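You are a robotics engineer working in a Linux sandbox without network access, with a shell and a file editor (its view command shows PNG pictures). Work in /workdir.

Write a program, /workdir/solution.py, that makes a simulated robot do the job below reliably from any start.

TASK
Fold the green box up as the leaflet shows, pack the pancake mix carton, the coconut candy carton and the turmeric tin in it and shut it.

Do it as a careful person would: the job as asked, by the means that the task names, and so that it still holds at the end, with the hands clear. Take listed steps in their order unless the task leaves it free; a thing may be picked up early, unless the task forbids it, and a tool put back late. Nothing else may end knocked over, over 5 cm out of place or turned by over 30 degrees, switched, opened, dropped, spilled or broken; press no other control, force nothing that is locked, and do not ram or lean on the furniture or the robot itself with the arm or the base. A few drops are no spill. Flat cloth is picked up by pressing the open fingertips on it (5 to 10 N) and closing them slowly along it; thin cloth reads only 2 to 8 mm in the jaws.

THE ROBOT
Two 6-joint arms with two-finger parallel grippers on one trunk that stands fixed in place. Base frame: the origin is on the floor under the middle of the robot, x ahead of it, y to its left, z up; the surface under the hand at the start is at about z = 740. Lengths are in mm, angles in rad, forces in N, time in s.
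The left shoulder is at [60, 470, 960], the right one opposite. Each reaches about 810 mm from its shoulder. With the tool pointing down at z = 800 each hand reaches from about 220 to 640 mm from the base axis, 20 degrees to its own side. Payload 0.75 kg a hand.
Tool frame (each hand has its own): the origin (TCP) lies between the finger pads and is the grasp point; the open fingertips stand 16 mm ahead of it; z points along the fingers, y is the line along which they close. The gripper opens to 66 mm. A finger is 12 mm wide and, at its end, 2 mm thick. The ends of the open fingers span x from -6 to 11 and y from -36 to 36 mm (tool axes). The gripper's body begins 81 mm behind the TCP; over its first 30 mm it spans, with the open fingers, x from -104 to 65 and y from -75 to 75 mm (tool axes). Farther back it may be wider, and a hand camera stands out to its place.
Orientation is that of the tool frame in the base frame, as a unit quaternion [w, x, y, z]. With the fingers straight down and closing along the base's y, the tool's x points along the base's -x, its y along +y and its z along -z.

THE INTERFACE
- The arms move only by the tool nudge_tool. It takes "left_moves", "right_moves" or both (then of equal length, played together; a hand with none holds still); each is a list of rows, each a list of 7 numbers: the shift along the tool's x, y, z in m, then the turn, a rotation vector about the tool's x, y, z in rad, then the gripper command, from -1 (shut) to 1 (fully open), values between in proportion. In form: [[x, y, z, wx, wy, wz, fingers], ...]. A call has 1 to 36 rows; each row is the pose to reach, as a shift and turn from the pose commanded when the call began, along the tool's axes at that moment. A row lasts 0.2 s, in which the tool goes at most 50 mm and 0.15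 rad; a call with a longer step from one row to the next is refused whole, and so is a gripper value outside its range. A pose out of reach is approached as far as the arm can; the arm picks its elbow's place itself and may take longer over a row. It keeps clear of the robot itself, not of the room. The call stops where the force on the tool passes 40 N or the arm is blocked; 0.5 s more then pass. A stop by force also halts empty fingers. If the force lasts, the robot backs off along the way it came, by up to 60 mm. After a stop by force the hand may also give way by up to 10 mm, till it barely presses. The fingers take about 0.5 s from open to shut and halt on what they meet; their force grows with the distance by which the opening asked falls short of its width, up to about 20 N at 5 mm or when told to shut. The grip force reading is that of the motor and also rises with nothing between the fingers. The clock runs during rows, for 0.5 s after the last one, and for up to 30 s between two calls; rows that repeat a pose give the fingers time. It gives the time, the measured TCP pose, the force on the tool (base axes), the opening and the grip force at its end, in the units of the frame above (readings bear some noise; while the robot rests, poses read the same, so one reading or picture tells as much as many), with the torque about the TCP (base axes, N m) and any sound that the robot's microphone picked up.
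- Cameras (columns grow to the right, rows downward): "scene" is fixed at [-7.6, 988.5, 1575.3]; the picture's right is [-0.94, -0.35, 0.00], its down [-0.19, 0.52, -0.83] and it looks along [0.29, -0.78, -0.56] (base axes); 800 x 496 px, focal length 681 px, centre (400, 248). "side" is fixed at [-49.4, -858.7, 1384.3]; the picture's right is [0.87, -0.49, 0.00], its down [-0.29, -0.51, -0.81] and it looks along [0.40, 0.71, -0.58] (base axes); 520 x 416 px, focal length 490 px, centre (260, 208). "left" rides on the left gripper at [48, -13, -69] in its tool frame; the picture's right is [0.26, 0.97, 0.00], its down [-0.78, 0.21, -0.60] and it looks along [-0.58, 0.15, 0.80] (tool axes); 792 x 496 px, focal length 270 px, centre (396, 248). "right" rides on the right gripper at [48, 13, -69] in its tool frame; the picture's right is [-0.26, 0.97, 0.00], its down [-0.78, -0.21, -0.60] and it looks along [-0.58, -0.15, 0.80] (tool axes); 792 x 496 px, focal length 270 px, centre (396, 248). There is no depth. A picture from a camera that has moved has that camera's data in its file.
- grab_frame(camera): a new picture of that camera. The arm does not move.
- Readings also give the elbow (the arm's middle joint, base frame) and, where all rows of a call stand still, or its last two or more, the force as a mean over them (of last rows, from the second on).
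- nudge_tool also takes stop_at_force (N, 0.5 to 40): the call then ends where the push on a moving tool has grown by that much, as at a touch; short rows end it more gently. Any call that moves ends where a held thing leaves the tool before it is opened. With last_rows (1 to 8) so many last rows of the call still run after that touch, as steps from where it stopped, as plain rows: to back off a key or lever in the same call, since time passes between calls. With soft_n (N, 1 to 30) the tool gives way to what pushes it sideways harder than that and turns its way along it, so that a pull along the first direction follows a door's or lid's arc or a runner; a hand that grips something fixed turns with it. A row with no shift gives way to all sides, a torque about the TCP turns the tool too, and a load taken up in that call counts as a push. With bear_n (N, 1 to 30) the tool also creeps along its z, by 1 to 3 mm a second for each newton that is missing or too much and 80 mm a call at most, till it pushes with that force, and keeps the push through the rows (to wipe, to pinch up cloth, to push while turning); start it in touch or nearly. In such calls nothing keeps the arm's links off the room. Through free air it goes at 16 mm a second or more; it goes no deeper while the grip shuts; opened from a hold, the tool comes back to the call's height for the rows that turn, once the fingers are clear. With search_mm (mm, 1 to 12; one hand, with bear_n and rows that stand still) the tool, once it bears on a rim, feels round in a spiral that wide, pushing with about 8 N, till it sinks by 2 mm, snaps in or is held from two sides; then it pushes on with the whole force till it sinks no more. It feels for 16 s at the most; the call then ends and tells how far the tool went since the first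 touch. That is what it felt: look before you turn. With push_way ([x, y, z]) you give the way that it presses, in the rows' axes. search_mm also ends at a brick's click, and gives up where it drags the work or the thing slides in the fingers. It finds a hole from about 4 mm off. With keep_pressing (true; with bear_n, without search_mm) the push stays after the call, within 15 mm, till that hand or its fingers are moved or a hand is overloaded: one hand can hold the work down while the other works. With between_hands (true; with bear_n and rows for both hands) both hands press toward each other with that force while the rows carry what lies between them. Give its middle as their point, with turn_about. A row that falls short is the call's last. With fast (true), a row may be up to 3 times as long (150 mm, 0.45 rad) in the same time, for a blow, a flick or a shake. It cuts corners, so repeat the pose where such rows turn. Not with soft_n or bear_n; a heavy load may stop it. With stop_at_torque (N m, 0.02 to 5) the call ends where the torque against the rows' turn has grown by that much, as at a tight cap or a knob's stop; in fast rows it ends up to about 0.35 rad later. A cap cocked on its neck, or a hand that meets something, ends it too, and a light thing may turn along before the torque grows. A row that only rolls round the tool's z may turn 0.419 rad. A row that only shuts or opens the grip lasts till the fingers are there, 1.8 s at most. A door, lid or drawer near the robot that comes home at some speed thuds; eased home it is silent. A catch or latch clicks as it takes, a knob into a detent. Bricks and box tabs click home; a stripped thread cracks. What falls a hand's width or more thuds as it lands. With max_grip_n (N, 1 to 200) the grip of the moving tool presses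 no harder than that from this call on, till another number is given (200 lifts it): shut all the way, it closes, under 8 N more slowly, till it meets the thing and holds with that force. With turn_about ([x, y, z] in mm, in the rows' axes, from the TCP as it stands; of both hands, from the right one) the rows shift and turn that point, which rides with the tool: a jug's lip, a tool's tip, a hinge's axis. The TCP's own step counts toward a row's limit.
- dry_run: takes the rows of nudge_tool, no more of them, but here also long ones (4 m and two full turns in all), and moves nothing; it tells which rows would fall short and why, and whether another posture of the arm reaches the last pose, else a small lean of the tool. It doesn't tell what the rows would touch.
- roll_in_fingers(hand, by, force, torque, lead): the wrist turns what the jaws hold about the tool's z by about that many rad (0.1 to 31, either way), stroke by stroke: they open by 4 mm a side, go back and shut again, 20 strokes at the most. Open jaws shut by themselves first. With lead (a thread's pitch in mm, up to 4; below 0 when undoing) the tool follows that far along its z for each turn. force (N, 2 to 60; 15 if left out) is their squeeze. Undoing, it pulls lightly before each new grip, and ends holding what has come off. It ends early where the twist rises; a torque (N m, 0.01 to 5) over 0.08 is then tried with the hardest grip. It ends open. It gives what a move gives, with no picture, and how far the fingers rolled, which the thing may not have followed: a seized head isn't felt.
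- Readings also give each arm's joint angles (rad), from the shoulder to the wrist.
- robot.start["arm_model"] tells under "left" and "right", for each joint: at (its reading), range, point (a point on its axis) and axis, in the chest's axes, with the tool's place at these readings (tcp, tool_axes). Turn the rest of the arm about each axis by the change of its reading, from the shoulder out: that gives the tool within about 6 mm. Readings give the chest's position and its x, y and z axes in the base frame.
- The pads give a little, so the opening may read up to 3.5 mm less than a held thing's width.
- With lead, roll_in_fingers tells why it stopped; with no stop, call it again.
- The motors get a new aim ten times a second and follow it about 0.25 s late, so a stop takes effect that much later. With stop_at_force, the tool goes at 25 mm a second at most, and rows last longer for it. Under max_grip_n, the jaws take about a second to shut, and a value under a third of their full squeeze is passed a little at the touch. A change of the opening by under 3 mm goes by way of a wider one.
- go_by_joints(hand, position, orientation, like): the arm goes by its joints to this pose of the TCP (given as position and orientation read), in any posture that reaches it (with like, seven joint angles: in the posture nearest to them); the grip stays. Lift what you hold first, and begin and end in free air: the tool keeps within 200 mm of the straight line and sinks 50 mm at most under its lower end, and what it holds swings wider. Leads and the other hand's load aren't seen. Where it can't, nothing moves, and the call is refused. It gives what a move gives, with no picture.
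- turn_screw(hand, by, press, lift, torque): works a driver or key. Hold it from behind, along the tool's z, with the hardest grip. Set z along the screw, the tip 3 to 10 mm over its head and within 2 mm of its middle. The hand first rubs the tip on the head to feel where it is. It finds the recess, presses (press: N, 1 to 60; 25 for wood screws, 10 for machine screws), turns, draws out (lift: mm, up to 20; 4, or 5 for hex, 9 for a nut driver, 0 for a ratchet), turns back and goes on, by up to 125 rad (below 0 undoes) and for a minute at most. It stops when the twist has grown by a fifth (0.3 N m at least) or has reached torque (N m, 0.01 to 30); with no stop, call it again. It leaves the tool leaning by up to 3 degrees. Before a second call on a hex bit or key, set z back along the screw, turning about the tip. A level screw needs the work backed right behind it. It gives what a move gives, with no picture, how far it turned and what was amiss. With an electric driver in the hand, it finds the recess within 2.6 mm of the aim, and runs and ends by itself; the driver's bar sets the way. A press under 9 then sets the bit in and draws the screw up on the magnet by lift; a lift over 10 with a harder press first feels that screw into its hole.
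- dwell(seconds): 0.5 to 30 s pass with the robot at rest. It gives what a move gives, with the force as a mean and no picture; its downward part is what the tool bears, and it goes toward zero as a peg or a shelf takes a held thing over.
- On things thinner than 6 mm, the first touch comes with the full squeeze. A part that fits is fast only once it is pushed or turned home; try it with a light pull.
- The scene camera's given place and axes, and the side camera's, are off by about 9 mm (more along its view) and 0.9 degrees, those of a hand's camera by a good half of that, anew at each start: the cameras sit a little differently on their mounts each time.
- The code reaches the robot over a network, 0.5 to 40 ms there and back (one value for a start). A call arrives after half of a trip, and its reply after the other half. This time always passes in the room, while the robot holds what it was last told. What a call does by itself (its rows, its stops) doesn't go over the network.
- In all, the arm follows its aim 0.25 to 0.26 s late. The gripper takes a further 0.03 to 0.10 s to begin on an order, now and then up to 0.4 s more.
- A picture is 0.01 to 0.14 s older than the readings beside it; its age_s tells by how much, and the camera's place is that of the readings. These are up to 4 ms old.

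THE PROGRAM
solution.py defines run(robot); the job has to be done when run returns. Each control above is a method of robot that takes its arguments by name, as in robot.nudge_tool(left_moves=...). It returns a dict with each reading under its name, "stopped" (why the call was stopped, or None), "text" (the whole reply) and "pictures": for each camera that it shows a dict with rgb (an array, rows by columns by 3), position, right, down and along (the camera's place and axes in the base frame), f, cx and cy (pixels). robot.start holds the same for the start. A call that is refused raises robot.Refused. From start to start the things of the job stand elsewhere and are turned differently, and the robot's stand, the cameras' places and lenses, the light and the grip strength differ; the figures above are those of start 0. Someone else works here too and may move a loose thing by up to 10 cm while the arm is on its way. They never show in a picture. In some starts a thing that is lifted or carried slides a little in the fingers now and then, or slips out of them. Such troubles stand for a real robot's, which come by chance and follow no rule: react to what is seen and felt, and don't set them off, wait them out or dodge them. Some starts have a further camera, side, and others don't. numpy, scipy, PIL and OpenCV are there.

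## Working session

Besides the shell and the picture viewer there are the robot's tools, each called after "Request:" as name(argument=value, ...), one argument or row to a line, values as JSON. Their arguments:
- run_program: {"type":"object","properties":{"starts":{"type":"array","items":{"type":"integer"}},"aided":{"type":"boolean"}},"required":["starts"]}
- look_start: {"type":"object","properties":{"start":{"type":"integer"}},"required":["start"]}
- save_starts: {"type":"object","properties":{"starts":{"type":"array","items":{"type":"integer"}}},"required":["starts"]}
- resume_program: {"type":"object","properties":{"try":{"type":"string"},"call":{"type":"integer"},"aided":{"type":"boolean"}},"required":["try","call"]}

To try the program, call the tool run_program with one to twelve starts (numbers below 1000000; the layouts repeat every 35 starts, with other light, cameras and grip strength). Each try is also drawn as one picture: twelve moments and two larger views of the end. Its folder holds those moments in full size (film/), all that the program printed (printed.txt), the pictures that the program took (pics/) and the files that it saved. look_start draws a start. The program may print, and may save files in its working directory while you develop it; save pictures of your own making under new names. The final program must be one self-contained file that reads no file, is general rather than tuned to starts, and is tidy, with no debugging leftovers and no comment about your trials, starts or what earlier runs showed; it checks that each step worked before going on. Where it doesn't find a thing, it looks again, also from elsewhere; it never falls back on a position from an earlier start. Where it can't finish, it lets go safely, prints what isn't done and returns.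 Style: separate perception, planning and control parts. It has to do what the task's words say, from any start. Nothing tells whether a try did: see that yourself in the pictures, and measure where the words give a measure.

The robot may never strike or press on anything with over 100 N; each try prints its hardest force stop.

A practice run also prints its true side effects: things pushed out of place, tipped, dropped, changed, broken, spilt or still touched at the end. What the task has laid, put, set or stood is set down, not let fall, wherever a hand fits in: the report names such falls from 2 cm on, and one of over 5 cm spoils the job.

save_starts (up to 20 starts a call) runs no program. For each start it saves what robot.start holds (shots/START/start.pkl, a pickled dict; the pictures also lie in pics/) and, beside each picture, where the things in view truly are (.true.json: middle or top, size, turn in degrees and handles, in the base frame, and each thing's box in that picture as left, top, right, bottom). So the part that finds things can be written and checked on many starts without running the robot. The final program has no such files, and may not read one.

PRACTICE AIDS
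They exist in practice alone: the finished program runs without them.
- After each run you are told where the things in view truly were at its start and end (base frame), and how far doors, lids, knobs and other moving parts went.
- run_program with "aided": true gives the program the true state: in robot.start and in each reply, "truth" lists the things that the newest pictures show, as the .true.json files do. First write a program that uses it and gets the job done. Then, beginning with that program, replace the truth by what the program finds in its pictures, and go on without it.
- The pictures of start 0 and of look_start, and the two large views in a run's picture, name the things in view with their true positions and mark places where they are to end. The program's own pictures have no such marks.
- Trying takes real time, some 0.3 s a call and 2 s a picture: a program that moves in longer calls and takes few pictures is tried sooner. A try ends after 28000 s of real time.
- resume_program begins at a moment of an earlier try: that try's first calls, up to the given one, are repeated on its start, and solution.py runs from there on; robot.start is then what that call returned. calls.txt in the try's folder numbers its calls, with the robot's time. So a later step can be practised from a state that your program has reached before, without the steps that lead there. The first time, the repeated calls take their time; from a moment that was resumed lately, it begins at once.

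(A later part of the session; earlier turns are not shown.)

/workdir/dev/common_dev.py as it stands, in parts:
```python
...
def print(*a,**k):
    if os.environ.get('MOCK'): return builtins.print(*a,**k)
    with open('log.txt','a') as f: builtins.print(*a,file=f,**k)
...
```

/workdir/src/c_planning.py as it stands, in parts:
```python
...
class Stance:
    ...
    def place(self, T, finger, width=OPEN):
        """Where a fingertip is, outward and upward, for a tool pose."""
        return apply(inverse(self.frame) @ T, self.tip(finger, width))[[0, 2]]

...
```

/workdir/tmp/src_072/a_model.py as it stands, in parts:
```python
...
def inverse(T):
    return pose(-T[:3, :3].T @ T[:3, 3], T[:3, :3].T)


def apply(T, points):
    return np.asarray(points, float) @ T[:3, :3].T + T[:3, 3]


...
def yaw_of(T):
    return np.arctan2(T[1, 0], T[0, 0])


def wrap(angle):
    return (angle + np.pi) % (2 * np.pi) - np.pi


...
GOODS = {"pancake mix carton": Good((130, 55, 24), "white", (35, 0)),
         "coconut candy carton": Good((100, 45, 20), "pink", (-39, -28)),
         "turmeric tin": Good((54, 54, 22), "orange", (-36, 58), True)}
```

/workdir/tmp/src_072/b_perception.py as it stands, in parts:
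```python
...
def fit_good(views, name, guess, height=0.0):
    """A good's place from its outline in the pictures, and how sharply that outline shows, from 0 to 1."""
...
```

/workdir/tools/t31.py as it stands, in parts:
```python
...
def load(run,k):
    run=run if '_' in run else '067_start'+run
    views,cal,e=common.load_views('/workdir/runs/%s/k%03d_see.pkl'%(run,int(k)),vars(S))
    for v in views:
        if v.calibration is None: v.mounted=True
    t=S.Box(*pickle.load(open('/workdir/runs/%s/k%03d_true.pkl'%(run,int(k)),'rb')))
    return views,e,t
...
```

```bash
cd /workdir; grep -h "SEE" runs/07[0-2]_start*/log.txt runs/06[7-9]_start*/log.txt | grep -oE " (n|f)(f|b)e -?[0-9]+:[-+][0-9]+" | awk '{split($2,a,":"); if (a[1]<-3) printf "%s %s  ", $1, $2}'; echo; grep -h "^held" runs/07[0-2]_start*/log.txt | cut -c1-90 | awk '{print}' | sed 's/.*F//' | tr '\n' ';' | cut -c1-2500
```

```text
nfe -16:-1  ffe -20:-2  nbe -29:+32  nbe -30:-2  fbe -11:-4  nbe -30:+31  nbe -30:-3  nbe -30:+31  nbe -30:-3  nfe -20:+2  ffe -30:-1  nbe -33:+1  fbe -18:-2  nfe -16:-0  ffe -30:-1  nbe -33:-2  fbe -24:-1  nfe -19:+0  ffe -32:-0  nbe -26:+2  fbe -17:-3  nfe -17:-1  ffe -20:-1  nbe -30:+1  fbe -15:-2  nfe -20:+0  ffe -32:-1  nbe -30:+0  fbe -19:-2  nfe -16:+0  ffe -32:-1  nbe -29:-2  fbe -18:-2  nfe -14:+0  nbe -29:+3  fbe -15:+1  nfe -19:-1  ffe -32:+0  nbe -32:-1  fbe -28:-0  nfe -20:-0  ffe -32:-1  nbe -28:+2  fbe -26:-1  nfe -25:-1  ffe -30:-1  nbe -30:-0  fbe -24:-0  nfe -20:-1  ffe -29:-0  nbe -25:-0  fbe -23:-1  nfe -21:-2  ffe -28:-1  nbe -30:+1  fbe -22:-2  nfe -23:-1  ffe -31:-2  nbe -29:-1  fbe -24:-4  
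 [ 8. 27.] ang 149.5 [-2.  2.]; [12. 15.] ang 153.9 [-1. -2.]; [ 7. 18.] ang 154.1 [-3.  0.]; [18. 22.] ang 155.4 [-0. -0.]; [ 5. 10.] ang 172.0 [-0.  1.]; [5. 5.] ang 161.8 [ 2. -3.]; [ 6. 11.] ang 152.6 [-1.  1.]; [2. 1.] ang 43.5 [-0.  1.]; [-0.  1.] ang 43.4 [0. 2.]; [1. 1.] ang 43.4 [0. 1.]; [ 5. 19.] ang 154.0 [-3. -0.]; [14. 23.] ang 155.0 [-0.  2.]; [5. 1.] ang 164.6 [-2. -1.]; [5. 4.] ang 161.7 [2. 0.]; [ 8. 23.] ang 154.7 [-2.  1.]; [7. 9.] ang 152.9 [-2.  0.]; [ 7. 12.] ang 172.0 [-0.  1.]; [5. 5.] ang 165.2 [ 2. -0.]; [11. 25.] ang 149.4 [-4.  2.]; [10. 12.] ang 154.2 [ 1. -2.]; [ 4. 12.] ang 172.0 [-4. -0.]; [5. 4.] ang 161.8 [ 3. -4.]; [10. 25.] ang 154.5 [-2.  1.]; [10. 15.] ang 154.1 [ 1. -1.]; [2. 9.] ang 172.0 [-2. -0.]; [5. 4.] ang 163.6 [ 2. -1.]; [ 9. 25.] ang 154.8 [-1.  2.]; [12. 15.] ang 153.9 [-1.  0.]; [ 4. 10.] ang 172.0 [-2. -6.]; [5. 4.] ang 165.5 [1. 4.];
```

```bash
cd /workdir; ls runs/072_start67 | head -20 | tr '\n' ' '; ls runs/072_start67/film | tr '\n' ' '; ls runs/072_start67/pics | tail -42 | tr '\n' ' '; sed -n '/== lid/,$p' runs/072_start67/log.txt | grep -v "plan \|misfit" | cut -c1-200 | sed 's/\.0//g; s/, /,/g' | sed -n '35,200p' | grep -v "^righting\|^tuck"; cat src/d_control.py | sed -n 95,223p
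```

```text
calls.txt film film.png job.pkl k001_spot.pkl k002_spot.pkl k003_spot.pkl k004_spot.pkl k005_see.pkl k005_true.pkl k006_see.pkl k006_true.pkl k007_see.pkl k007_true.pkl k008_see.pkl k008_true.pkl k009_see.pkl k009_true.pkl k010_see.pkl k010_true.pkl 00_0s.png 01_895s.png 02_1164s.png 03_1191s.png 04_1209s.png 05_1269s.png 06_1281s.png 07_1285s.png 08_1298s.png 09_1306s.png 10_1313s.png 11_1326s.png 933_scene.json 933_scene.png 934_left.json 934_left.png 935_right.json 935_right.png 936_scene.json 936_scene.png 937_side.json 937_side.png 940_scene.json 940_scene.png 942_scene.json 942_scene.png 944_scene.json 944_scene.png 946_scene.json 946_scene.png 948_scene.json 948_scene.png 950_scene.json 950_scene.png 952_scene.json 952_scene.png 954_scene.json 954_scene.png 956_scene.json 956_scene.png 958_scene.json 958_scene.png 960_scene.json 960_scene.png 963_scene.json 963_scene.png 966_left.json 966_left.png 967_right.json 967_right.png 968_scene.json 968_scene.png 969_side.json 969_side.png end [9,7,62,96,102] [388.  27.] 180 {'left': [[-237,91],[-173,100]],'right': [[-55,122],[-8,97]]} [[-1,-2],[-0,-1]]
  SEE k66 BAD [-1.5 -0.1] 0.6 back 9:-6 lid 7:+8 ~flap 62:-10
STATE t1215 [390.  27.] -180 {'front': 89,'top': 90,'inner': 90,'back': 3,'lid': 15,'flap': 52,'ns': 91,'nfe': 86,'nbe': 88,'nw': 98,'fs': 97,'ffe': 89,'fbe': 88,'fw': 108}
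== lid 10 -1 0 -1 [ 35. -25.  27.] [ 0.1  -0.14 -0.98]
  SEE k67 BAD [-1.1  0. ] 0.6 lid 7:+8 ~flap 62:-10
pinched w0 [9,7,62,96,102] [388.  27.] 180 {'left': [[-118,26],[-118,26]],'right': [[251,18],[251,18]]} [[-0,17],[-1,1]]
lifted w0 [15,7,62,96,102] [388.  27.] 180 {'left': [[-118,26],[-118,26]],'right': [[60,248],[60,248]]} [[-0,17],[3,-1]]
  SEE k68 BAD [-2.7 -4. ] 0.7 back 15:-12 lid 14:+15 ~flap 62:-10
rest [15,14,62,96,102] [388.  27.] 180 {'left': [[-118,26],[-118,26]],'right': [[168,224],[208,220]]} [[0,16],[-1,-3]]
pushed [15,53,62,96,102] [387.  27.] 180 {'left': [[-118,26],[-118,26]],'right': [[37,151],[37,151]]} [[-0,17],[3,0]]
backstop [41,52,62,96,102] [388.  27.] 180 {'left': [[-206,36],[-206,36]],'right': [[35,150],[35,150]]} [[-0,1],[2,1]]
left [90,61,61,96,102] [386.  28.] 179 {'left': [[-258,36],[-258,36]],'right': [[-53,83],[-6,58]]} [[1,-2],[4,13]]
  SEE k69  [-1.2 -2.1] 0.5 lid 61:+3 flap 61:+9
shut [89,82,94,96,102] [386.  29.] 179 {'left': [[-227,71],[-162,81]],'right': [[-52,82],[-6,56]]} [[-3,1],[1,12]]
shut [89,87,92,96,102] [386.  29.] 179 {'left': [[-232,58],[-166,68]],'right': [[-52,81],[-6,55]]} [[1,5],[2,11]]
shut [87,88,90,96,102] [386.  29.] 179 {'left': [[-230,57],[-165,67]],'right': [[-52,81],[-4,55]]} [[-5,23],[7,17]]
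shut [87,89,90,96,102] [386.  29.] 179 {'left': [[-230,56],[-165,66]],'right': [[-51,81],[-4,55]]} [[-8,35],[4,14]]
end [87,88,90,96,101] [387.  28.] 179 {'left': [[-232,92],[-166,101]],'right': [[-53,119],[-5,94]]} [[-0,-1],[0,-1]]
  SEE k70  [-1.8 -1. ] 0.4 back 87:+2 lid 88:-1
STATE t1325 [389.  29.] 179 {'front': 89,'top': 90,'inner': 90,'back': 89,'lid': 87,'flap': 90,'ns': 91,'nfe': 86,'nbe': 88,'nw': 98,'fs': 97,'ffe': 89,'fbe': 88,'fw': 108}
The box is folded,packed and shut.
END t1325 176 ['pancake mix carton','coconut candy carton','turmeric tin']
        for k in range(count):
            targets = {h: path[min(k, len(path) - 1)] for h, path in paths.items()}
            gaps = np.array([apart(now[h][0], targets[h].T) for h in paths])
            pieces = int(max(gaps[:, 0].max() / step, gaps[:, 1].max() / min(0.1, step / 120))) + 1
            for h, way in targets.items():
                start, q, grip_was, strain_was = now[h]
                grip = grip_was if way.grip is None else way.grip
                for share in np.arange(1, pieces + 1) / pieces:
                    q = self[h].calibration.joints(blend(start, way.T, share), q)
                    if q is None:
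                        raise Failed(f"the {h} hand cannot reach {np.round(way.T[:3, 3])}")
                    strain = strain_was + (self[h].strain_for(q, way) - strain_was) * share
                    rows[h].append((q, grip_was + (grip - grip_was) * share, strain))
                now[h] = (way.T, q, grip, strain)
        return self.play(rows, free, **options)

    def balls(self, name):
        return arm_balls(self[name].arm, self[name].q, self[name].grip)

    def go(self, name, way, obstacles):
        """Go to a way point through free air, around some balls and the other arm."""
        hand = self[name]
        way = way if isinstance(way, Way) else Way(way)
        grip = hand.grip if way.grip is None else way.grip
        q = hand.calibration.joints(way.T)
        if q is None:
            raise Failed(f"the {name} hand cannot reach {np.round(way.T[:3, 3])}")
        path, least = plan_route(hand.arm, hand.aim, q, max(grip, hand.grip),
                                 np.vstack([obstacles, self.balls(other(name))]))
        if least < 4:
            raise Failed(f"the {name} hand has no free way to {np.round(way.T[:3, 3])}")
        return self.play({name: [(q, grip, np.zeros(6)) for q in path]})

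    def set_grip(self, name, widths, force):
        """Move the fingers alone, one opening a row, with no more than some force."""
        return self.send({name: [(self[name].told, width) for width in widths]}, max_grip_n=force)

    def play(self, rows, free=True, slew=1.0, **options):
        """Send rows of joint angles, openings and strains, each joint told ahead by what it will trail."""
        orders, travel = {}, {}
        for h, path in rows.items():
            hand = self[h]
            orders[h], travel[h], loose, mark = [], np.zeros(6), hand.told - hand.strain, hand.aim.copy()
            lead = loose - hand.aim
            for q, grip, strain in path:
                change = q - mark
                moves = np.abs(change) > np.where(change * hand.way > 0, 0.0, 0.0015)
                way = np.where(moves, np.sign(change), hand.way)
                travel[h] = np.where(way == hand.way, travel[h], 0) + np.abs(change) * moves
                loose = np.where(moves, q - hand.expected_trail(q, way), loose)
                mark, hand.way = np.where(moves, q, mark), way
                lead = lead + np.clip(loose - q - lead, -slew, slew)
                orders[h].append((q + lead + strain, grip))
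            hand.aim, hand.strain = path[-1][0], path[-1][2]
        reply = self.send(orders, **options)
        if free and not reply["stopped"]:
            for h in rows:
                if not self[h].strain.any():
                    self[h].learn_trail((travel[h] > 0.03) & (self[h].way != 0))
        return reply

    def send(self, orders, **options):
        """Turn orders into the robot's rows, in as many calls as it takes."""
        orders = {h: [(np.clip(q, *(self[h].arm.limits + (0.003, -0.003)).T), grip) for q, grip in rows] for h, rows in orders.items()}
        names = list(orders)
        last = {h: self[h].told for h in names}
        steps = []
        for k in range(len(orders[names[0]])):
            gaps = np.array([apart(self[h].arm.tool(last[h]), self[h].arm.tool(orders[h][k][0])) for h in names])
            pieces = int(max(gaps[:, 0].max() / 46, gaps[:, 1].max() / 0.135)) + 1
            for i in range(1, pieces + 1):
                steps.append({h: (last[h] + (orders[h][k][0] - last[h]) * i / pieces, orders[h][k][1]) for h in names})
            last = {h: orders[h][k][0] for h in names}
        while steps:
            batch, moves = steps[:36], {}
            for h in batch[0]:
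                back = inverse(self[h].arm.tool(self[h].told))
                shifts = [(back @ self[h].arm.tool(s[h][0]), s[h][1]) for s in batch]
                moves[h + "_moves"] = [[*map(float, D[:3, 3] / 1000), *map(float, turn_vector(D[:3, :3])),
                                        float(np.clip(grip / 33 - 1, -1, 1))] for D, grip in shifts]
                self[h].told, self[h].grip = batch[-1][h]
            reply = self.robot.nudge_tool(**moves, **options)
            self.take(reply)
            why = reply["stopped"] or ("a pose was out of reach" if "out of reach" in reply["text"] else "")
            if why:
                print("stopped:", why, [self[h].force for h in HANDS])  # DEBUG
                holding = {h: (self[h].told, self[h].grip) for h in HANDS}
                for hand in self.hand.values():
                    hand.told = hand.q
                if "held thing left" in why:
                    done = int(re.search(r"row (\d+)", why)[1]) if "row" in why else len(batch)
                    rest = [holding | step for step in steps[min(done, len(steps) - 1):]]
                    return self.send({h: [step[h] for step in rest] for h in HANDS}, **options)
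                for hand in self.hand.values():
                    hand.aim, hand.way, hand.strain = hand.q, np.zeros(6), np.zeros(6)
                raise Stopped(why)
            steps = steps[36:]
        return reply

    def dwell(self, seconds):
        self.take(self.robot.dwell(seconds=seconds))

    def take(self, reply):
        self.reply = reply
        for hand in self.hand.values():
            hand.read(reply)
        for line in reply["text"].split("\n"):
            if "sound" in line or "click" in line or "heard" in line:
                self.heard += line + "\n"
                print("HEARD", line)  # DEBUG

    def settle(self, *names, within=0.8):
        """Take out what is left between goal and reading, in free air."""
        for _ in range(3):
            orders = {}
            for h in names:
                hand = self[h]
                distance, angle = apart(hand.pose, hand.goal)
                if distance > within or angle > 0.015:
                    miss = hand.aim - hand.q
                    moves = np.abs(miss) > np.array([.001, .001, .0015, .004, .003, .008])
                    way = np.where(moves, np.sign(miss), hand.way)
                    told = np.where(way == hand.way, hand.told + miss * moves,
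                                    hand.aim - 0.9 * hand.expected_trail(hand.aim, way))
                    hand.way = way
                    orders[h] = [(told, hand.grip)]
            if not orders:
                return
            self.send(orders)
```

```bash
cd /workdir; grep -n "GOODS = " -A8 src/a_model.py; sed -n '/^PANELS/,/^}/p' src/a_model.py | head -50; grep -E "^(pancake|coconut|turmeri)|  spot|GOODS|goods" runs/072_start67/log.txt | cut -c1-160; python3 - <<'E'
import cv2,glob,numpy as np
fs=sorted(glob.glob('/workdir/runs/072_start67/pics/*.png'),key=lambda f:int(f.split('/')[-1].split('_')[0]))
print([f.split('/')[-1] for f in fs[-75:]])
E
```

```text
318:GOODS = {"pancake mix carton": Good((130, 55, 24), "white", (35, 0)),
319-         "coconut candy carton": Good((100, 45, 20), "pink", (-39, -28)),
320-         "turmeric tin": Good((54, 54, 22), "orange", (-36, 58), True)}
PANELS = make_panels()
TRAVEL = {"side": (0, 105), "ear": (-54, 108), "front": (0, 93), "top": (0, 63), "inner": (0, 72),
          "back": (0, 92), "lid": (0, 94), "wing": (0, 111), "flap": (0, 99)}


class Box:
    """Where the box lies and how far each crease is folded, from 0 when flat."""

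    def __init__(self, place, angles=None):
        self.place = place
        self.angles = dict.fromkeys(PANELS, 0.0) | (angles or {})

    def folded(self, angles):
        return Box(self.place, self.angles | angles)

    def frames(self):
        """For each panel, the motion from the flat blank's frame to the room."""
        frames = {}
        for name, panel in PANELS.items():
            before = frames[panel.parent] if panel.parent else self.place
            frames[name] = before @ about(panel.pivot, panel.axis * self.angles[name])
        return frames

    @staticmethod
    def hangs_on(name, crease):
        while name and name != crease:
            name = PANELS[name].parent
        return name is not None


def family(name):
    return [n for n in PANELS if Box.hangs_on(n, name)]


def cut_edge(name):
    """The points of a panel's outline where the card ends, and their normals."""
    panel = PANELS[name]
    beyond = panel.edge_points + 1.5 * panel.edge_normals
    joined = [n for n in PANELS if n == panel.parent or PANELS[n].parent == name]
    free = ~np.any([PANELS[n].holds(beyond) for n in joined], axis=0)
    return panel.edge_points[free], panel.edge_normals[free]


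CUT_EDGES = {name: cut_edge(name) for name in PANELS}


class Good:
    """A thing to pack: its size, its colour, and its place in the box, where its length lies along y."""

    def __init__(self, size, kind, berth, round_=False):
  spot pancake [2. 2.] 0.88
pancake right width 54.3 30.7 [ 500. -440.]
  spot pancake [-0.  1.] 0.8
  spot coconut [ 2. -1.] 1.0
coconut left width 44.2 31.1 [480. 420.]
  spot coconut [-2. -3.] 1.0
  spot pancake [-0.  0.] 0.98
pancake right width 54.3 30.7 [354.  37.]
  spot pancake [2. 2.] 0.92
  spot coconut [ 0. -0.] 1.0
coconut left width 44.2 30.8 [427.  68.]
  spot coconut [-1.  3.] 1.0
  spot turmeri [2. 3.] 0.58
turmeri left width 51.2 31.2 [430. -20.]
  spot turmeri [ 5. -3.] 0.67
['823_scene.png', '825_scene.png', '827_scene.png', '829_scene.png', '831_scene.png', '833_scene.png', '835_scene.png', '837_scene.png', '839_scene.png', '842_scene.png', '843_left.png', '844_right.png', '845_scene.png', '846_side.png', '849_scene.png', '851_scene.png', '853_scene.png', '855_scene.png', '857_scene.png', '859_scene.png', '861_scene.png', '863_scene.png', '865_scene.png', '867_scene.png', '869_scene.png', '872_scene.png', '875_left.png', '876_right.png', '877_scene.png', '878_side.png', '883_right.png', '884_scene.png', '885_side.png', '889_scene.png', '892_scene.png', '894_right.png', '895_scene.png', '896_side.png', '897_scene.png', '900_scene.png', '904_scene.png', '906_scene.png', '908_scene.png', '910_scene.png', '912_scene.png', '914_scene.png', '916_scene.png', '918_scene.png', '920_scene.png', '922_scene.png', '924_scene.png', '926_scene.png', '928_scene.png', '930_scene.png', '933_scene.png', '934_left.png', '935_right.png', '936_scene.png', '937_side.png', '940_scene.png', '942_scene.png', '944_scene.png', '946_scene.png', '948_scene.png',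 '950_scene.png', '952_scene.png', '954_scene.png', '956_scene.png', '958_scene.png', '960_scene.png', '963_scene.png', '966_left.png', '967_right.png', '968_scene.png', '969_side.png']
```

```bash
cd /workdir; python3 - <<'E'
import cv2,numpy as np
d='/workdir/runs/072_start67/pics/'
ims=[cv2.imread(d+f) for f in ('875_left.png','934_left.png','966_left.png','967_right.png')]
cv2.imwrite('tmp/v.png',np.vstack([np.hstack(ims[:2]),np.hstack(ims[2:])]))
E
grep -n "def state" -A22 dev/common_dev.py | head -60; grep -n "def true_box" -A22 dev/common_dev.py; grep -n "class Spy" -A50 dev/common_dev.py
```

```text
158:def state(J): print('STATE t%.0f'%J.hands.reply['t'],np.round(J.box.place[:2,3]),round(np.degrees(yaw_of(J.box.place))),{''.join(w[0] for w in n.split()) if ' ' in n else n:round(np.degrees(a)) for n,a in J.box.angles.items() if abs(a)>.03})
159-
160-def short(b,least=.03): return ' '.join('%s=%.0f'%(''.join(w[0] for w in n.split()) if ' ' in n else n,np.degrees(a)) for n,a in b.angles.items() if abs(a)>least)
161-
162-import builtins
163-def print(*a,**k):
164-    if os.environ.get('MOCK'): return builtins.print(*a,**k)
165-    with open('log.txt','a') as f: builtins.print(*a,file=f,**k)
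166-def say(*a): builtins.print(*a); print(*a) if not os.environ.get('MOCK') else 0
167-def start_number(): return int(os.getcwd().split('start')[-1]) if 'start' in os.getcwd() else int(os.environ.get('START',0))
168-def mock_job(J,robot):
169-    J.box=Box(truth_box(robot.start)); V=[View(p) for p in robot.start['pictures'].values()]; J.table_edge=find_table_edge(V); J.leaflet=find_leaflet(V); J.table=GRID[...,0]>J.table_edge; print('edge',J.table_edge,'leaflet',None if J.leaflet is None else np.round(J.leaflet[:2,3])); _known.update({t['name']:t for t in robot.start['truth']})
170-    J.places={n:on_table(*_known[n]['centre'][:2],rad(_known[n]['yaw'])) for n in GOODS}; Job.spot_good=lambda s,w,n:True
171-    def after(name,effect):
172-        f=getattr(Job,name)
173-        def g(s,*a):
174-            r=f(s,*a); effect(s,*a); return r
175-        setattr(Job,name,g)
176-    after('snap_tabs',lambda s,S:setattr(s.hands,'heard','click, click'))
177-    after('pick_up',lambda s,n,b:[setattr(s.hands[h],'width',GOODS[n].size[1]) for h in HANDS])
178-    Job.carry=lambda s,n,b:(s.pick_up(n,b),s.let_up(*HANDS),s.places.__setitem__(n,b))
179-    def fetched(s,n,views=()): s.places[n]=pose(-65*X)@s.places[n]
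180-    Job.look_for=fetched
91:def true_box(H,look=False):
92-    if look: H.robot.grab_frame(camera='scene')
93-    if 'green box' not in _known: return Box(np.eye(4))
94-    b=_known['green box']
95-    return Box(GAUGE[0]@on_table(*b['centre'][:2],rad(b['yaw'])),{n:rad(_known['green box '+t]['now']) for n,t in TN.items() if 'green box '+t in _known})
96-_count=[0]
97-def dev_keep(self,tag,views,extra=None):
98-    if os.environ.get('MOCK'): return
99-    _count[0]+=1
100-    pickle.dump(dict(views=[dict(rgb=cv2.imencode('.jpg',v.rgb[:,:,::-1],[1,97,cv2.IMWRITE_JPEG_SAMPLING_FACTOR,cv2.IMWRITE_JPEG_SAMPLING_FACTOR_444])[1],bgr=1,f=v.f,c=v.centre+.5,given=v.given,q=v.q,slack=v.slack,hand=None if v.calibration is None else ('left' if v.calibration.arm.side>0 else 'right'),values=None if v.calibration is None else v.calibration.values) for v in views],extra=extra),open('k%03d_%s.pkl'%(_count[0],tag),'wb'))
101-Job.keep=dev_keep
102-_look=Hands.look
103-class Spy:
104-    def _t(s,r):
105-        for t in r.get('truth',[]): _known[t['name']]=t
106-        return r
107-    def nudge_tool(s,**k): return s._t(s.robot.nudge_tool(**k))
108-    def dwell(s,**k): return s._t(s.robot.dwell(**k))
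109-    def __init__(s,robot): s.robot=robot; s.Refused=robot.Refused; s.start=robot.start
110-    def grab_frame(s,**k):
111-        r=s.robot.grab_frame(**k)
112-        for t in r.get('truth',[]): _known[t['name']]=t
113-        return r
103:class Spy:
104-    def _t(s,r):
105-        for t in r.get('truth',[]): _known[t['name']]=t
106-        return r
107-    def nudge_tool(s,**k): return s._t(s.robot.nudge_tool(**k))
108-    def dwell(s,**k): return s._t(s.robot.dwell(**k))
109-    def __init__(s,robot): s.robot=robot; s.Refused=robot.Refused; s.start=robot.start
110-    def grab_frame(s,**k):
111-        r=s.robot.grab_frame(**k)
112-        for t in r.get('truth',[]): _known[t['name']]=t
113-        return r
114-    def __getattr__(s,n): return getattr(s.robot,n)
115-_locate=Job.locate
116-OVERRIDE=[True]
117-def dev_locate(self,*a,**k):
118-    loose=dict(self.loose)
119-    if os.environ.get('MOCK'): self.loose={}; return
120-    try: _locate(self,*a,**k)
121-    finally:
122-      if 'green box' in _known:
123-        t=true_box(self.hands); b=self.box
124-        d=apply(inverse(t.place),b.place[:3,3])[:2]; dy=np.degrees(wrap(yaw_of(b.place)-yaw_of(t.place)))
125-        errs={n:np.degrees(b.angles[n]-t.angles[n]) for n in PANELS}
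126-        lim=lambda n:(2.5 if t.angles['lid']+t.angles['back']<.15 else 6) if n in('lid','back') else 30 if n in('top','inner','front') else 14 if 'ear' in n else 10
127-        bad=[n for n in loose if abs(errs[n])>lim(n)]; far=np.abs(d).max()>8 or abs(dy)>3
128-        print('  SEE k%d'%_count[0],'BAD' if bad or far else '',np.round(d,1),'%.1f'%dy,' '.join('%s%s %.0f:%+.0f'%('' if n in loose else '~',''.join(w[0] for w in n.split()) if ' ' in n else n,np.degrees(t.angles[n]),e) for n,e in errs.items() if n in loose or abs(e)>9))
129-        pickle.dump((t.place,t.angles),open('k%03d_true.pkl'%_count[0],'wb'))
130-        if OVERRIDE[0] and (bad or far): self.box=Box(t.place,b.angles|{n:t.angles[n] for n in loose})
131-Job.locate=dev_locate
132-_survey=Job.survey
133-def dev_survey(self):
134-    _known.update({t['name']:t for t in self.hands.robot.start.get('truth',[])})
135-    _survey(self)
136-    if 'truth' in self.hands.robot.start:
137-        GAUGE[0]=self.box.place@inverse(true_box(self.hands).place)
138-    pickle.dump(dict({k:v for k,v in vars(self).items() if k not in('hands','arms','box')},gauge=GAUGE[0],mounts=self.hands.mounts),open('job.pkl','wb'))
139-Job.survey=dev_survey
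140-def dev_report(self,t,h,S):
141-    H=self.hands; hand=H[h]; b=true_box(H); a=b.angles[S.name]; S2=S.on(b); p=S2.place(hand.pose,1,hand.width)
142-    sh=apply(inverse(S.frame)@S2.frame,[0,0,0])
143-    print(t,'tip',np.round(p,1),'r,u %.1f %.1f'%(p@(np.cos(a),np.sin(a)),p@(-np.sin(a),np.cos(a))),'F',np.round(S.across(hand.force)),'ang %.1f'%np.degrees(a),np.round(sh[:2]))
144-Job.report=dev_report
145-def job(robot,folder):
146-    H,box=resume(robot); H.robot=Spy(robot)
147-    J=Job.__new__(Job); J.hands=H; J.arms={h:H[h].arm for h in HANDS}
148-    vars(J).update(pickle.load(open('/workdir/runs/%s/job.pkl'%folder,'rb'))); GAUGE[0]=J.gauge; J.riding={}; J.loose={}; J.table=J.table>.4
149-    for c,m in J.mounts.items():
150-        if m.shape==(6,): v=H.look(c); v.slack=m; v.update(); m=v.camera
151-        H.mounts[c]=m
152-    for c in (*HANDS,*J.cameras): H.robot.grab_frame(camera=c)
153-    J.box=true_box(H)
```

View /workdir/tmp/v.png

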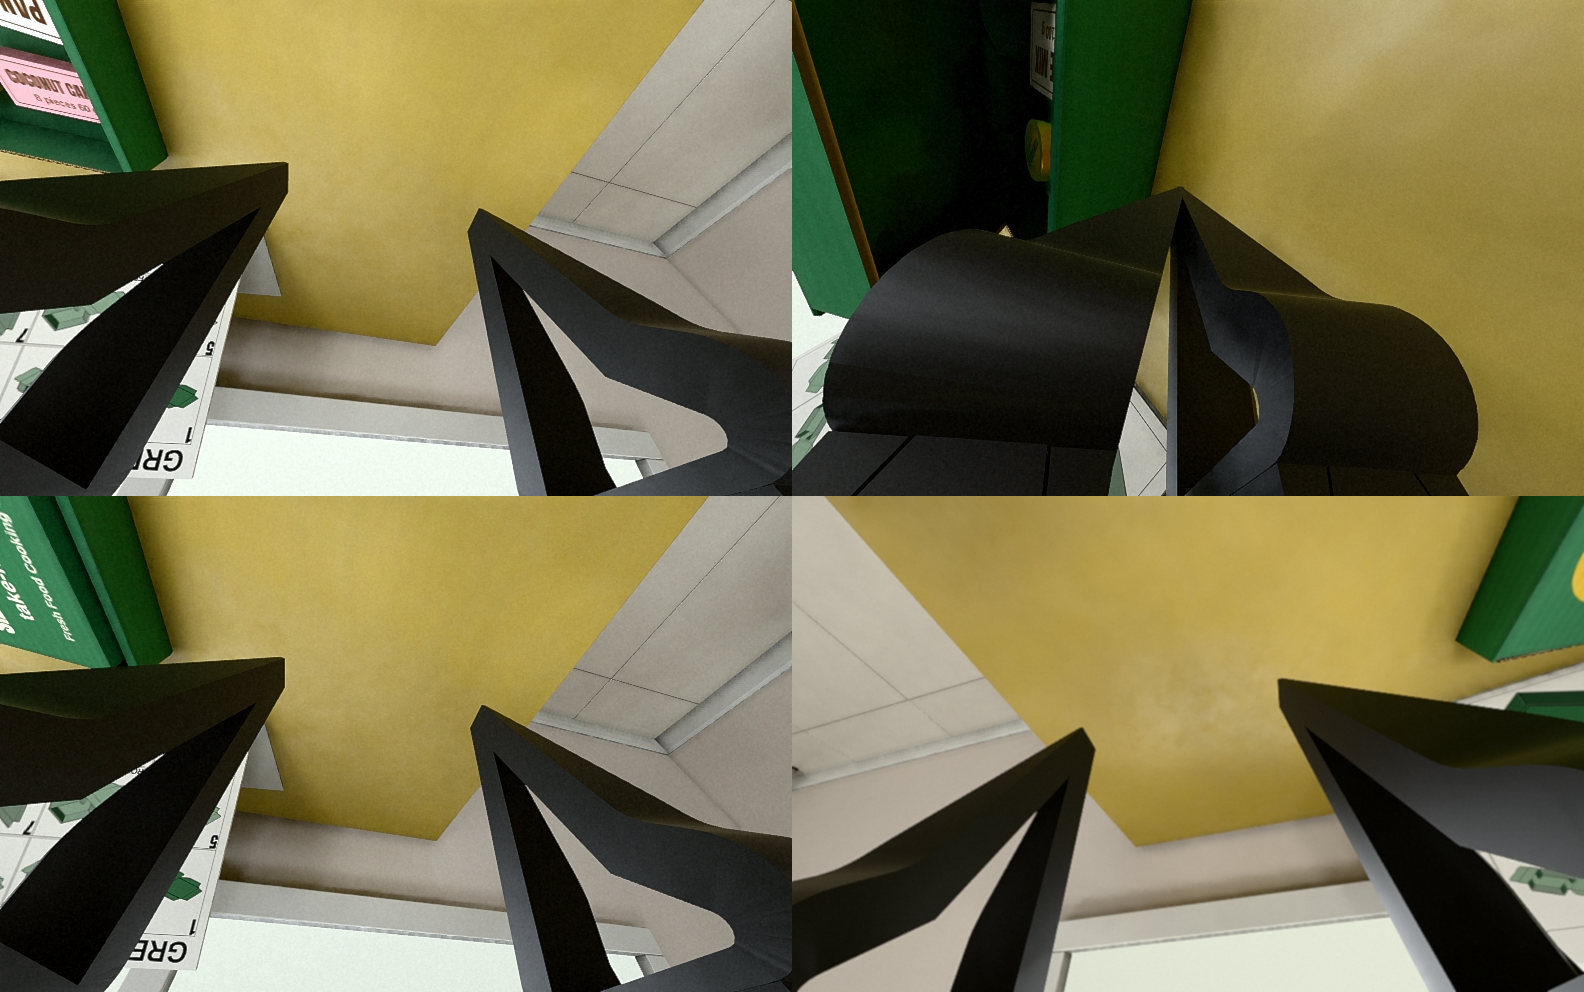

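```bash
cd /workdir; ls runs/072_start67 | grep -v "^k0" | tr '\n' ' '; ls runs/072_start67/pics | grep true | head -3; cat > tools/t42.py <<'E'
import sys; sys.path.insert(0,'/workdir/tools')
from t31 import *
for a in sys.argv[1:]:
    views,e,t=load(*a.split(':'))
    out=[]
    for n,g in S.GOODS.items():
        p,s=S.fit_good([v for v in views if v.calibration is None],n,t.place@g.berth,S.CARD)
        out.append((n[:4],np.round(S.apply(S.inverse(t.place),p[:3,3])[:2]).tolist(),round(np.degrees(S.wrap(S.yaw_of(p)-S.yaw_of(t.place@g.berth)))),round(s,2)))
    print(a,out)
E
python3 tools/t42.py 072_start67:66 072_start67:62 072_start46:60 072_start69:59 072_start65:60 072_start56:58 072_start41:60; grep -n "def tightness" -A6 src/c_planning.py; grep -n "def arm_balls" -B12 -A22 src/c_planning.py; sed -n '/^def make_panels/,/^PANELS/p' src/a_model.py
```

```text
calls.txt film film.png job.pkl log.txt pics printed.txt solution.py 072_start67:66 [('panc', [40.0, -6.0], -3, np.float64(0.37)), ('coco', [-36.0, -33.0], 0, np.float64(0.25)), ('turm', [-39.0, 55.0], 1, np.float64(0.26))]
072_start67:62 [('panc', [39.0, -6.0], -5, np.float64(0.31)), ('coco', [-36.0, -32.0], 0, np.float64(0.32)), ('turm', [-39.0, 56.0], 0, np.float64(0.28))]
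072_start46:60 [('panc', [30.0, -1.0], -1, np.float64(0.29)), ('coco', [-40.0, -34.0], 1, np.float64(0.27)), ('turm', [-50.0, 57.0], 3, np.float64(0.19))]
072_start69:59 [('panc', [36.0, -1.0], 1, np.float64(0.52)), ('coco', [-36.0, -32.0], 2, np.float64(0.48)), ('turm', [-37.0, 33.0], -25, np.float64(0.3))]
072_start65:60 [('panc', [35.0, 33.0], 0, np.float64(0.34)), ('coco', [-39.0, -23.0], 1, np.float64(0.36)), ('turm', [-36.0, 75.0], 0, np.float64(0.22))]
072_start56:58 [('panc', [33.0, 6.0], -1, np.float64(0.39)), ('coco', [-37.0, -24.0], 2, np.float64(0.46)), ('turm', [-35.0, 60.0], -10, np.float64(0.32))]
072_start41:60 [('panc', [36.0, 12.0], -2, np.float64(0.34)), ('coco', [-39.0, -30.0], 0, np.float64(0.45)), ('turm', [-43.0, 41.0], -7, np.float64(0.31))]
141:def tightness(distance, wanted):
142-    return (max(wanted - distance, 0) / 6) ** 2
143-
144-
145-def rank(arm, options, avoid=(), count=1):
146-    """The options (cost, way points, anything) that suit the arm best and keep clear, with cost and swept balls.
147-
84-TIP_BALLS = 6
85-BODY_CORNERS = np.array([*product((-20, 20), (-75, -38, 0, 38, 75), (-75, -103)), *product((60,), (-25, 25), (-70, -90)),
86-                         *product((-104, -60), (-22, 22), (-81, -130)), *product((-40, 40), (-40, 40), (-165, -220))], float)
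87-
88-
89-def hand_balls(T, width):
90-    """Balls (x, y, z, radius) that cover a hand, from the fingertips back."""
91-    fingers = np.stack([(FINGER_BALLS + (0, width / 2, 0, 0)) * (1, s, 1, 1) for s in (1, -1)], axis=1)
92-    balls = np.vstack([fingers.reshape(-1, 4), BODY_BALLS])
93-    return np.c_[apply(T, balls[:, :3]), balls[:, 3]]
94-
95-
96:def arm_balls(arm, q, width):
97-    elbow, wrist, _, T = arm.links(q)
98-    forearm = wrist + np.linspace(0.15, 1, 6)[:, None] * (elbow - wrist)
99-    return np.vstack([hand_balls(T, width), np.c_[forearm, np.full(6, 42.0)]])
100-
101-
102-def card_balls(box, names):
103-    """Small balls that cover some panels."""
104-    frames, points = box.frames(), [np.zeros((0, 3))]
105-    for name in names:
106-        rim = PANELS[name].edge_points[::2]
107-        points += [apply(frames[name], rim + share * (rim.mean(axis=0) - rim) + Z * CARD / 2) for share in (0, 0.5)]
108-    points = np.vstack(points)
109-    return np.c_[points, np.full(len(points), 2.0)]
110-
111-
112-def gap(a, b):
113-    """The least distance between two sets of balls."""
114-    if not len(a) or not len(b):
115-        return np.inf
116-    return (cdist(a[:, :3], b[:, :3]) - a[:, 3:] - b[:, 3]).min()
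117-
118-
def make_panels():
    def both(half):
        return half + [(-x, y) for x, y in reversed(half)]

    panels = {
        "floor": Panel(None, (0, 0), (0, 1), both([(HALF_WIDTH, -HALF_DEPTH), (HALF_WIDTH, HALF_DEPTH)])),
        "front": Panel("floor", (0, -HALF_DEPTH), (0, -1), both([(91.5, -HALF_DEPTH), (91.5, TOP_HINGE)])),
        "top": Panel("front", (0, TOP_HINGE), (0, -1), both([(89.3, TOP_HINGE), (89.3, INNER_HINGE)])),
        "inner": Panel("top", (0, INNER_HINGE), (0, -1), both(
            [(89.2, INNER_HINGE), (86.4, -207.3), (68, -207.3), (66, -210.3), (35, -210.3), (33, -207.3)])),
        "back": Panel("floor", (0, HALF_DEPTH), (0, 1), both([(89.5, HALF_DEPTH), (89.5, LID_HINGE)])),
        "lid": Panel("back", (0, LID_HINGE), (0, 1), both([(WING_HINGE, LID_HINGE), (WING_HINGE, FLAP_HINGE)])),
        "flap": Panel("lid", (0, FLAP_HINGE), (0, 1), both([(82.2, FLAP_HINGE), (70, 377)])),
    }
    for s, name in ((1, "near"), (-1, "far")):
        def mirrored(outline, sy=1):
            return [(s * x, sy * y) for x, y in outline]

        ear = [(94.0, EAR_HINGE), (143, EAR_HINGE), (143, 133.3), (133.6, 152.4), (94.0, 152.4)]
        panels[name + " side"] = Panel("floor", (s * HALF_WIDTH, 0), (s, 0), mirrored(
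            [(HALF_WIDTH, -EAR_HINGE), (144.9, -EAR_HINGE), (144.9, EAR_HINGE), (HALF_WIDTH, EAR_HINGE)]))
        panels[name + " front ear"] = Panel(name + " side", (s * 118.7, -EAR_HINGE), (0, -1), mirrored(ear, -1))
        panels[name + " back ear"] = Panel(name + " side", (s * 118.7, EAR_HINGE), (0, 1), mirrored(ear))
        panels[name + " wing"] = Panel("lid", (s * WING_HINGE, 255.0), (s, 0), mirrored(
            [(WING_HINGE, 153.3), (101, 162), (113.5, 175.7), (121.8, 188.5), (129, 202.5), (129, 308.7),
             (WING_HINGE, 325.8)]))
    return panels


PANELS = make_panels()
```

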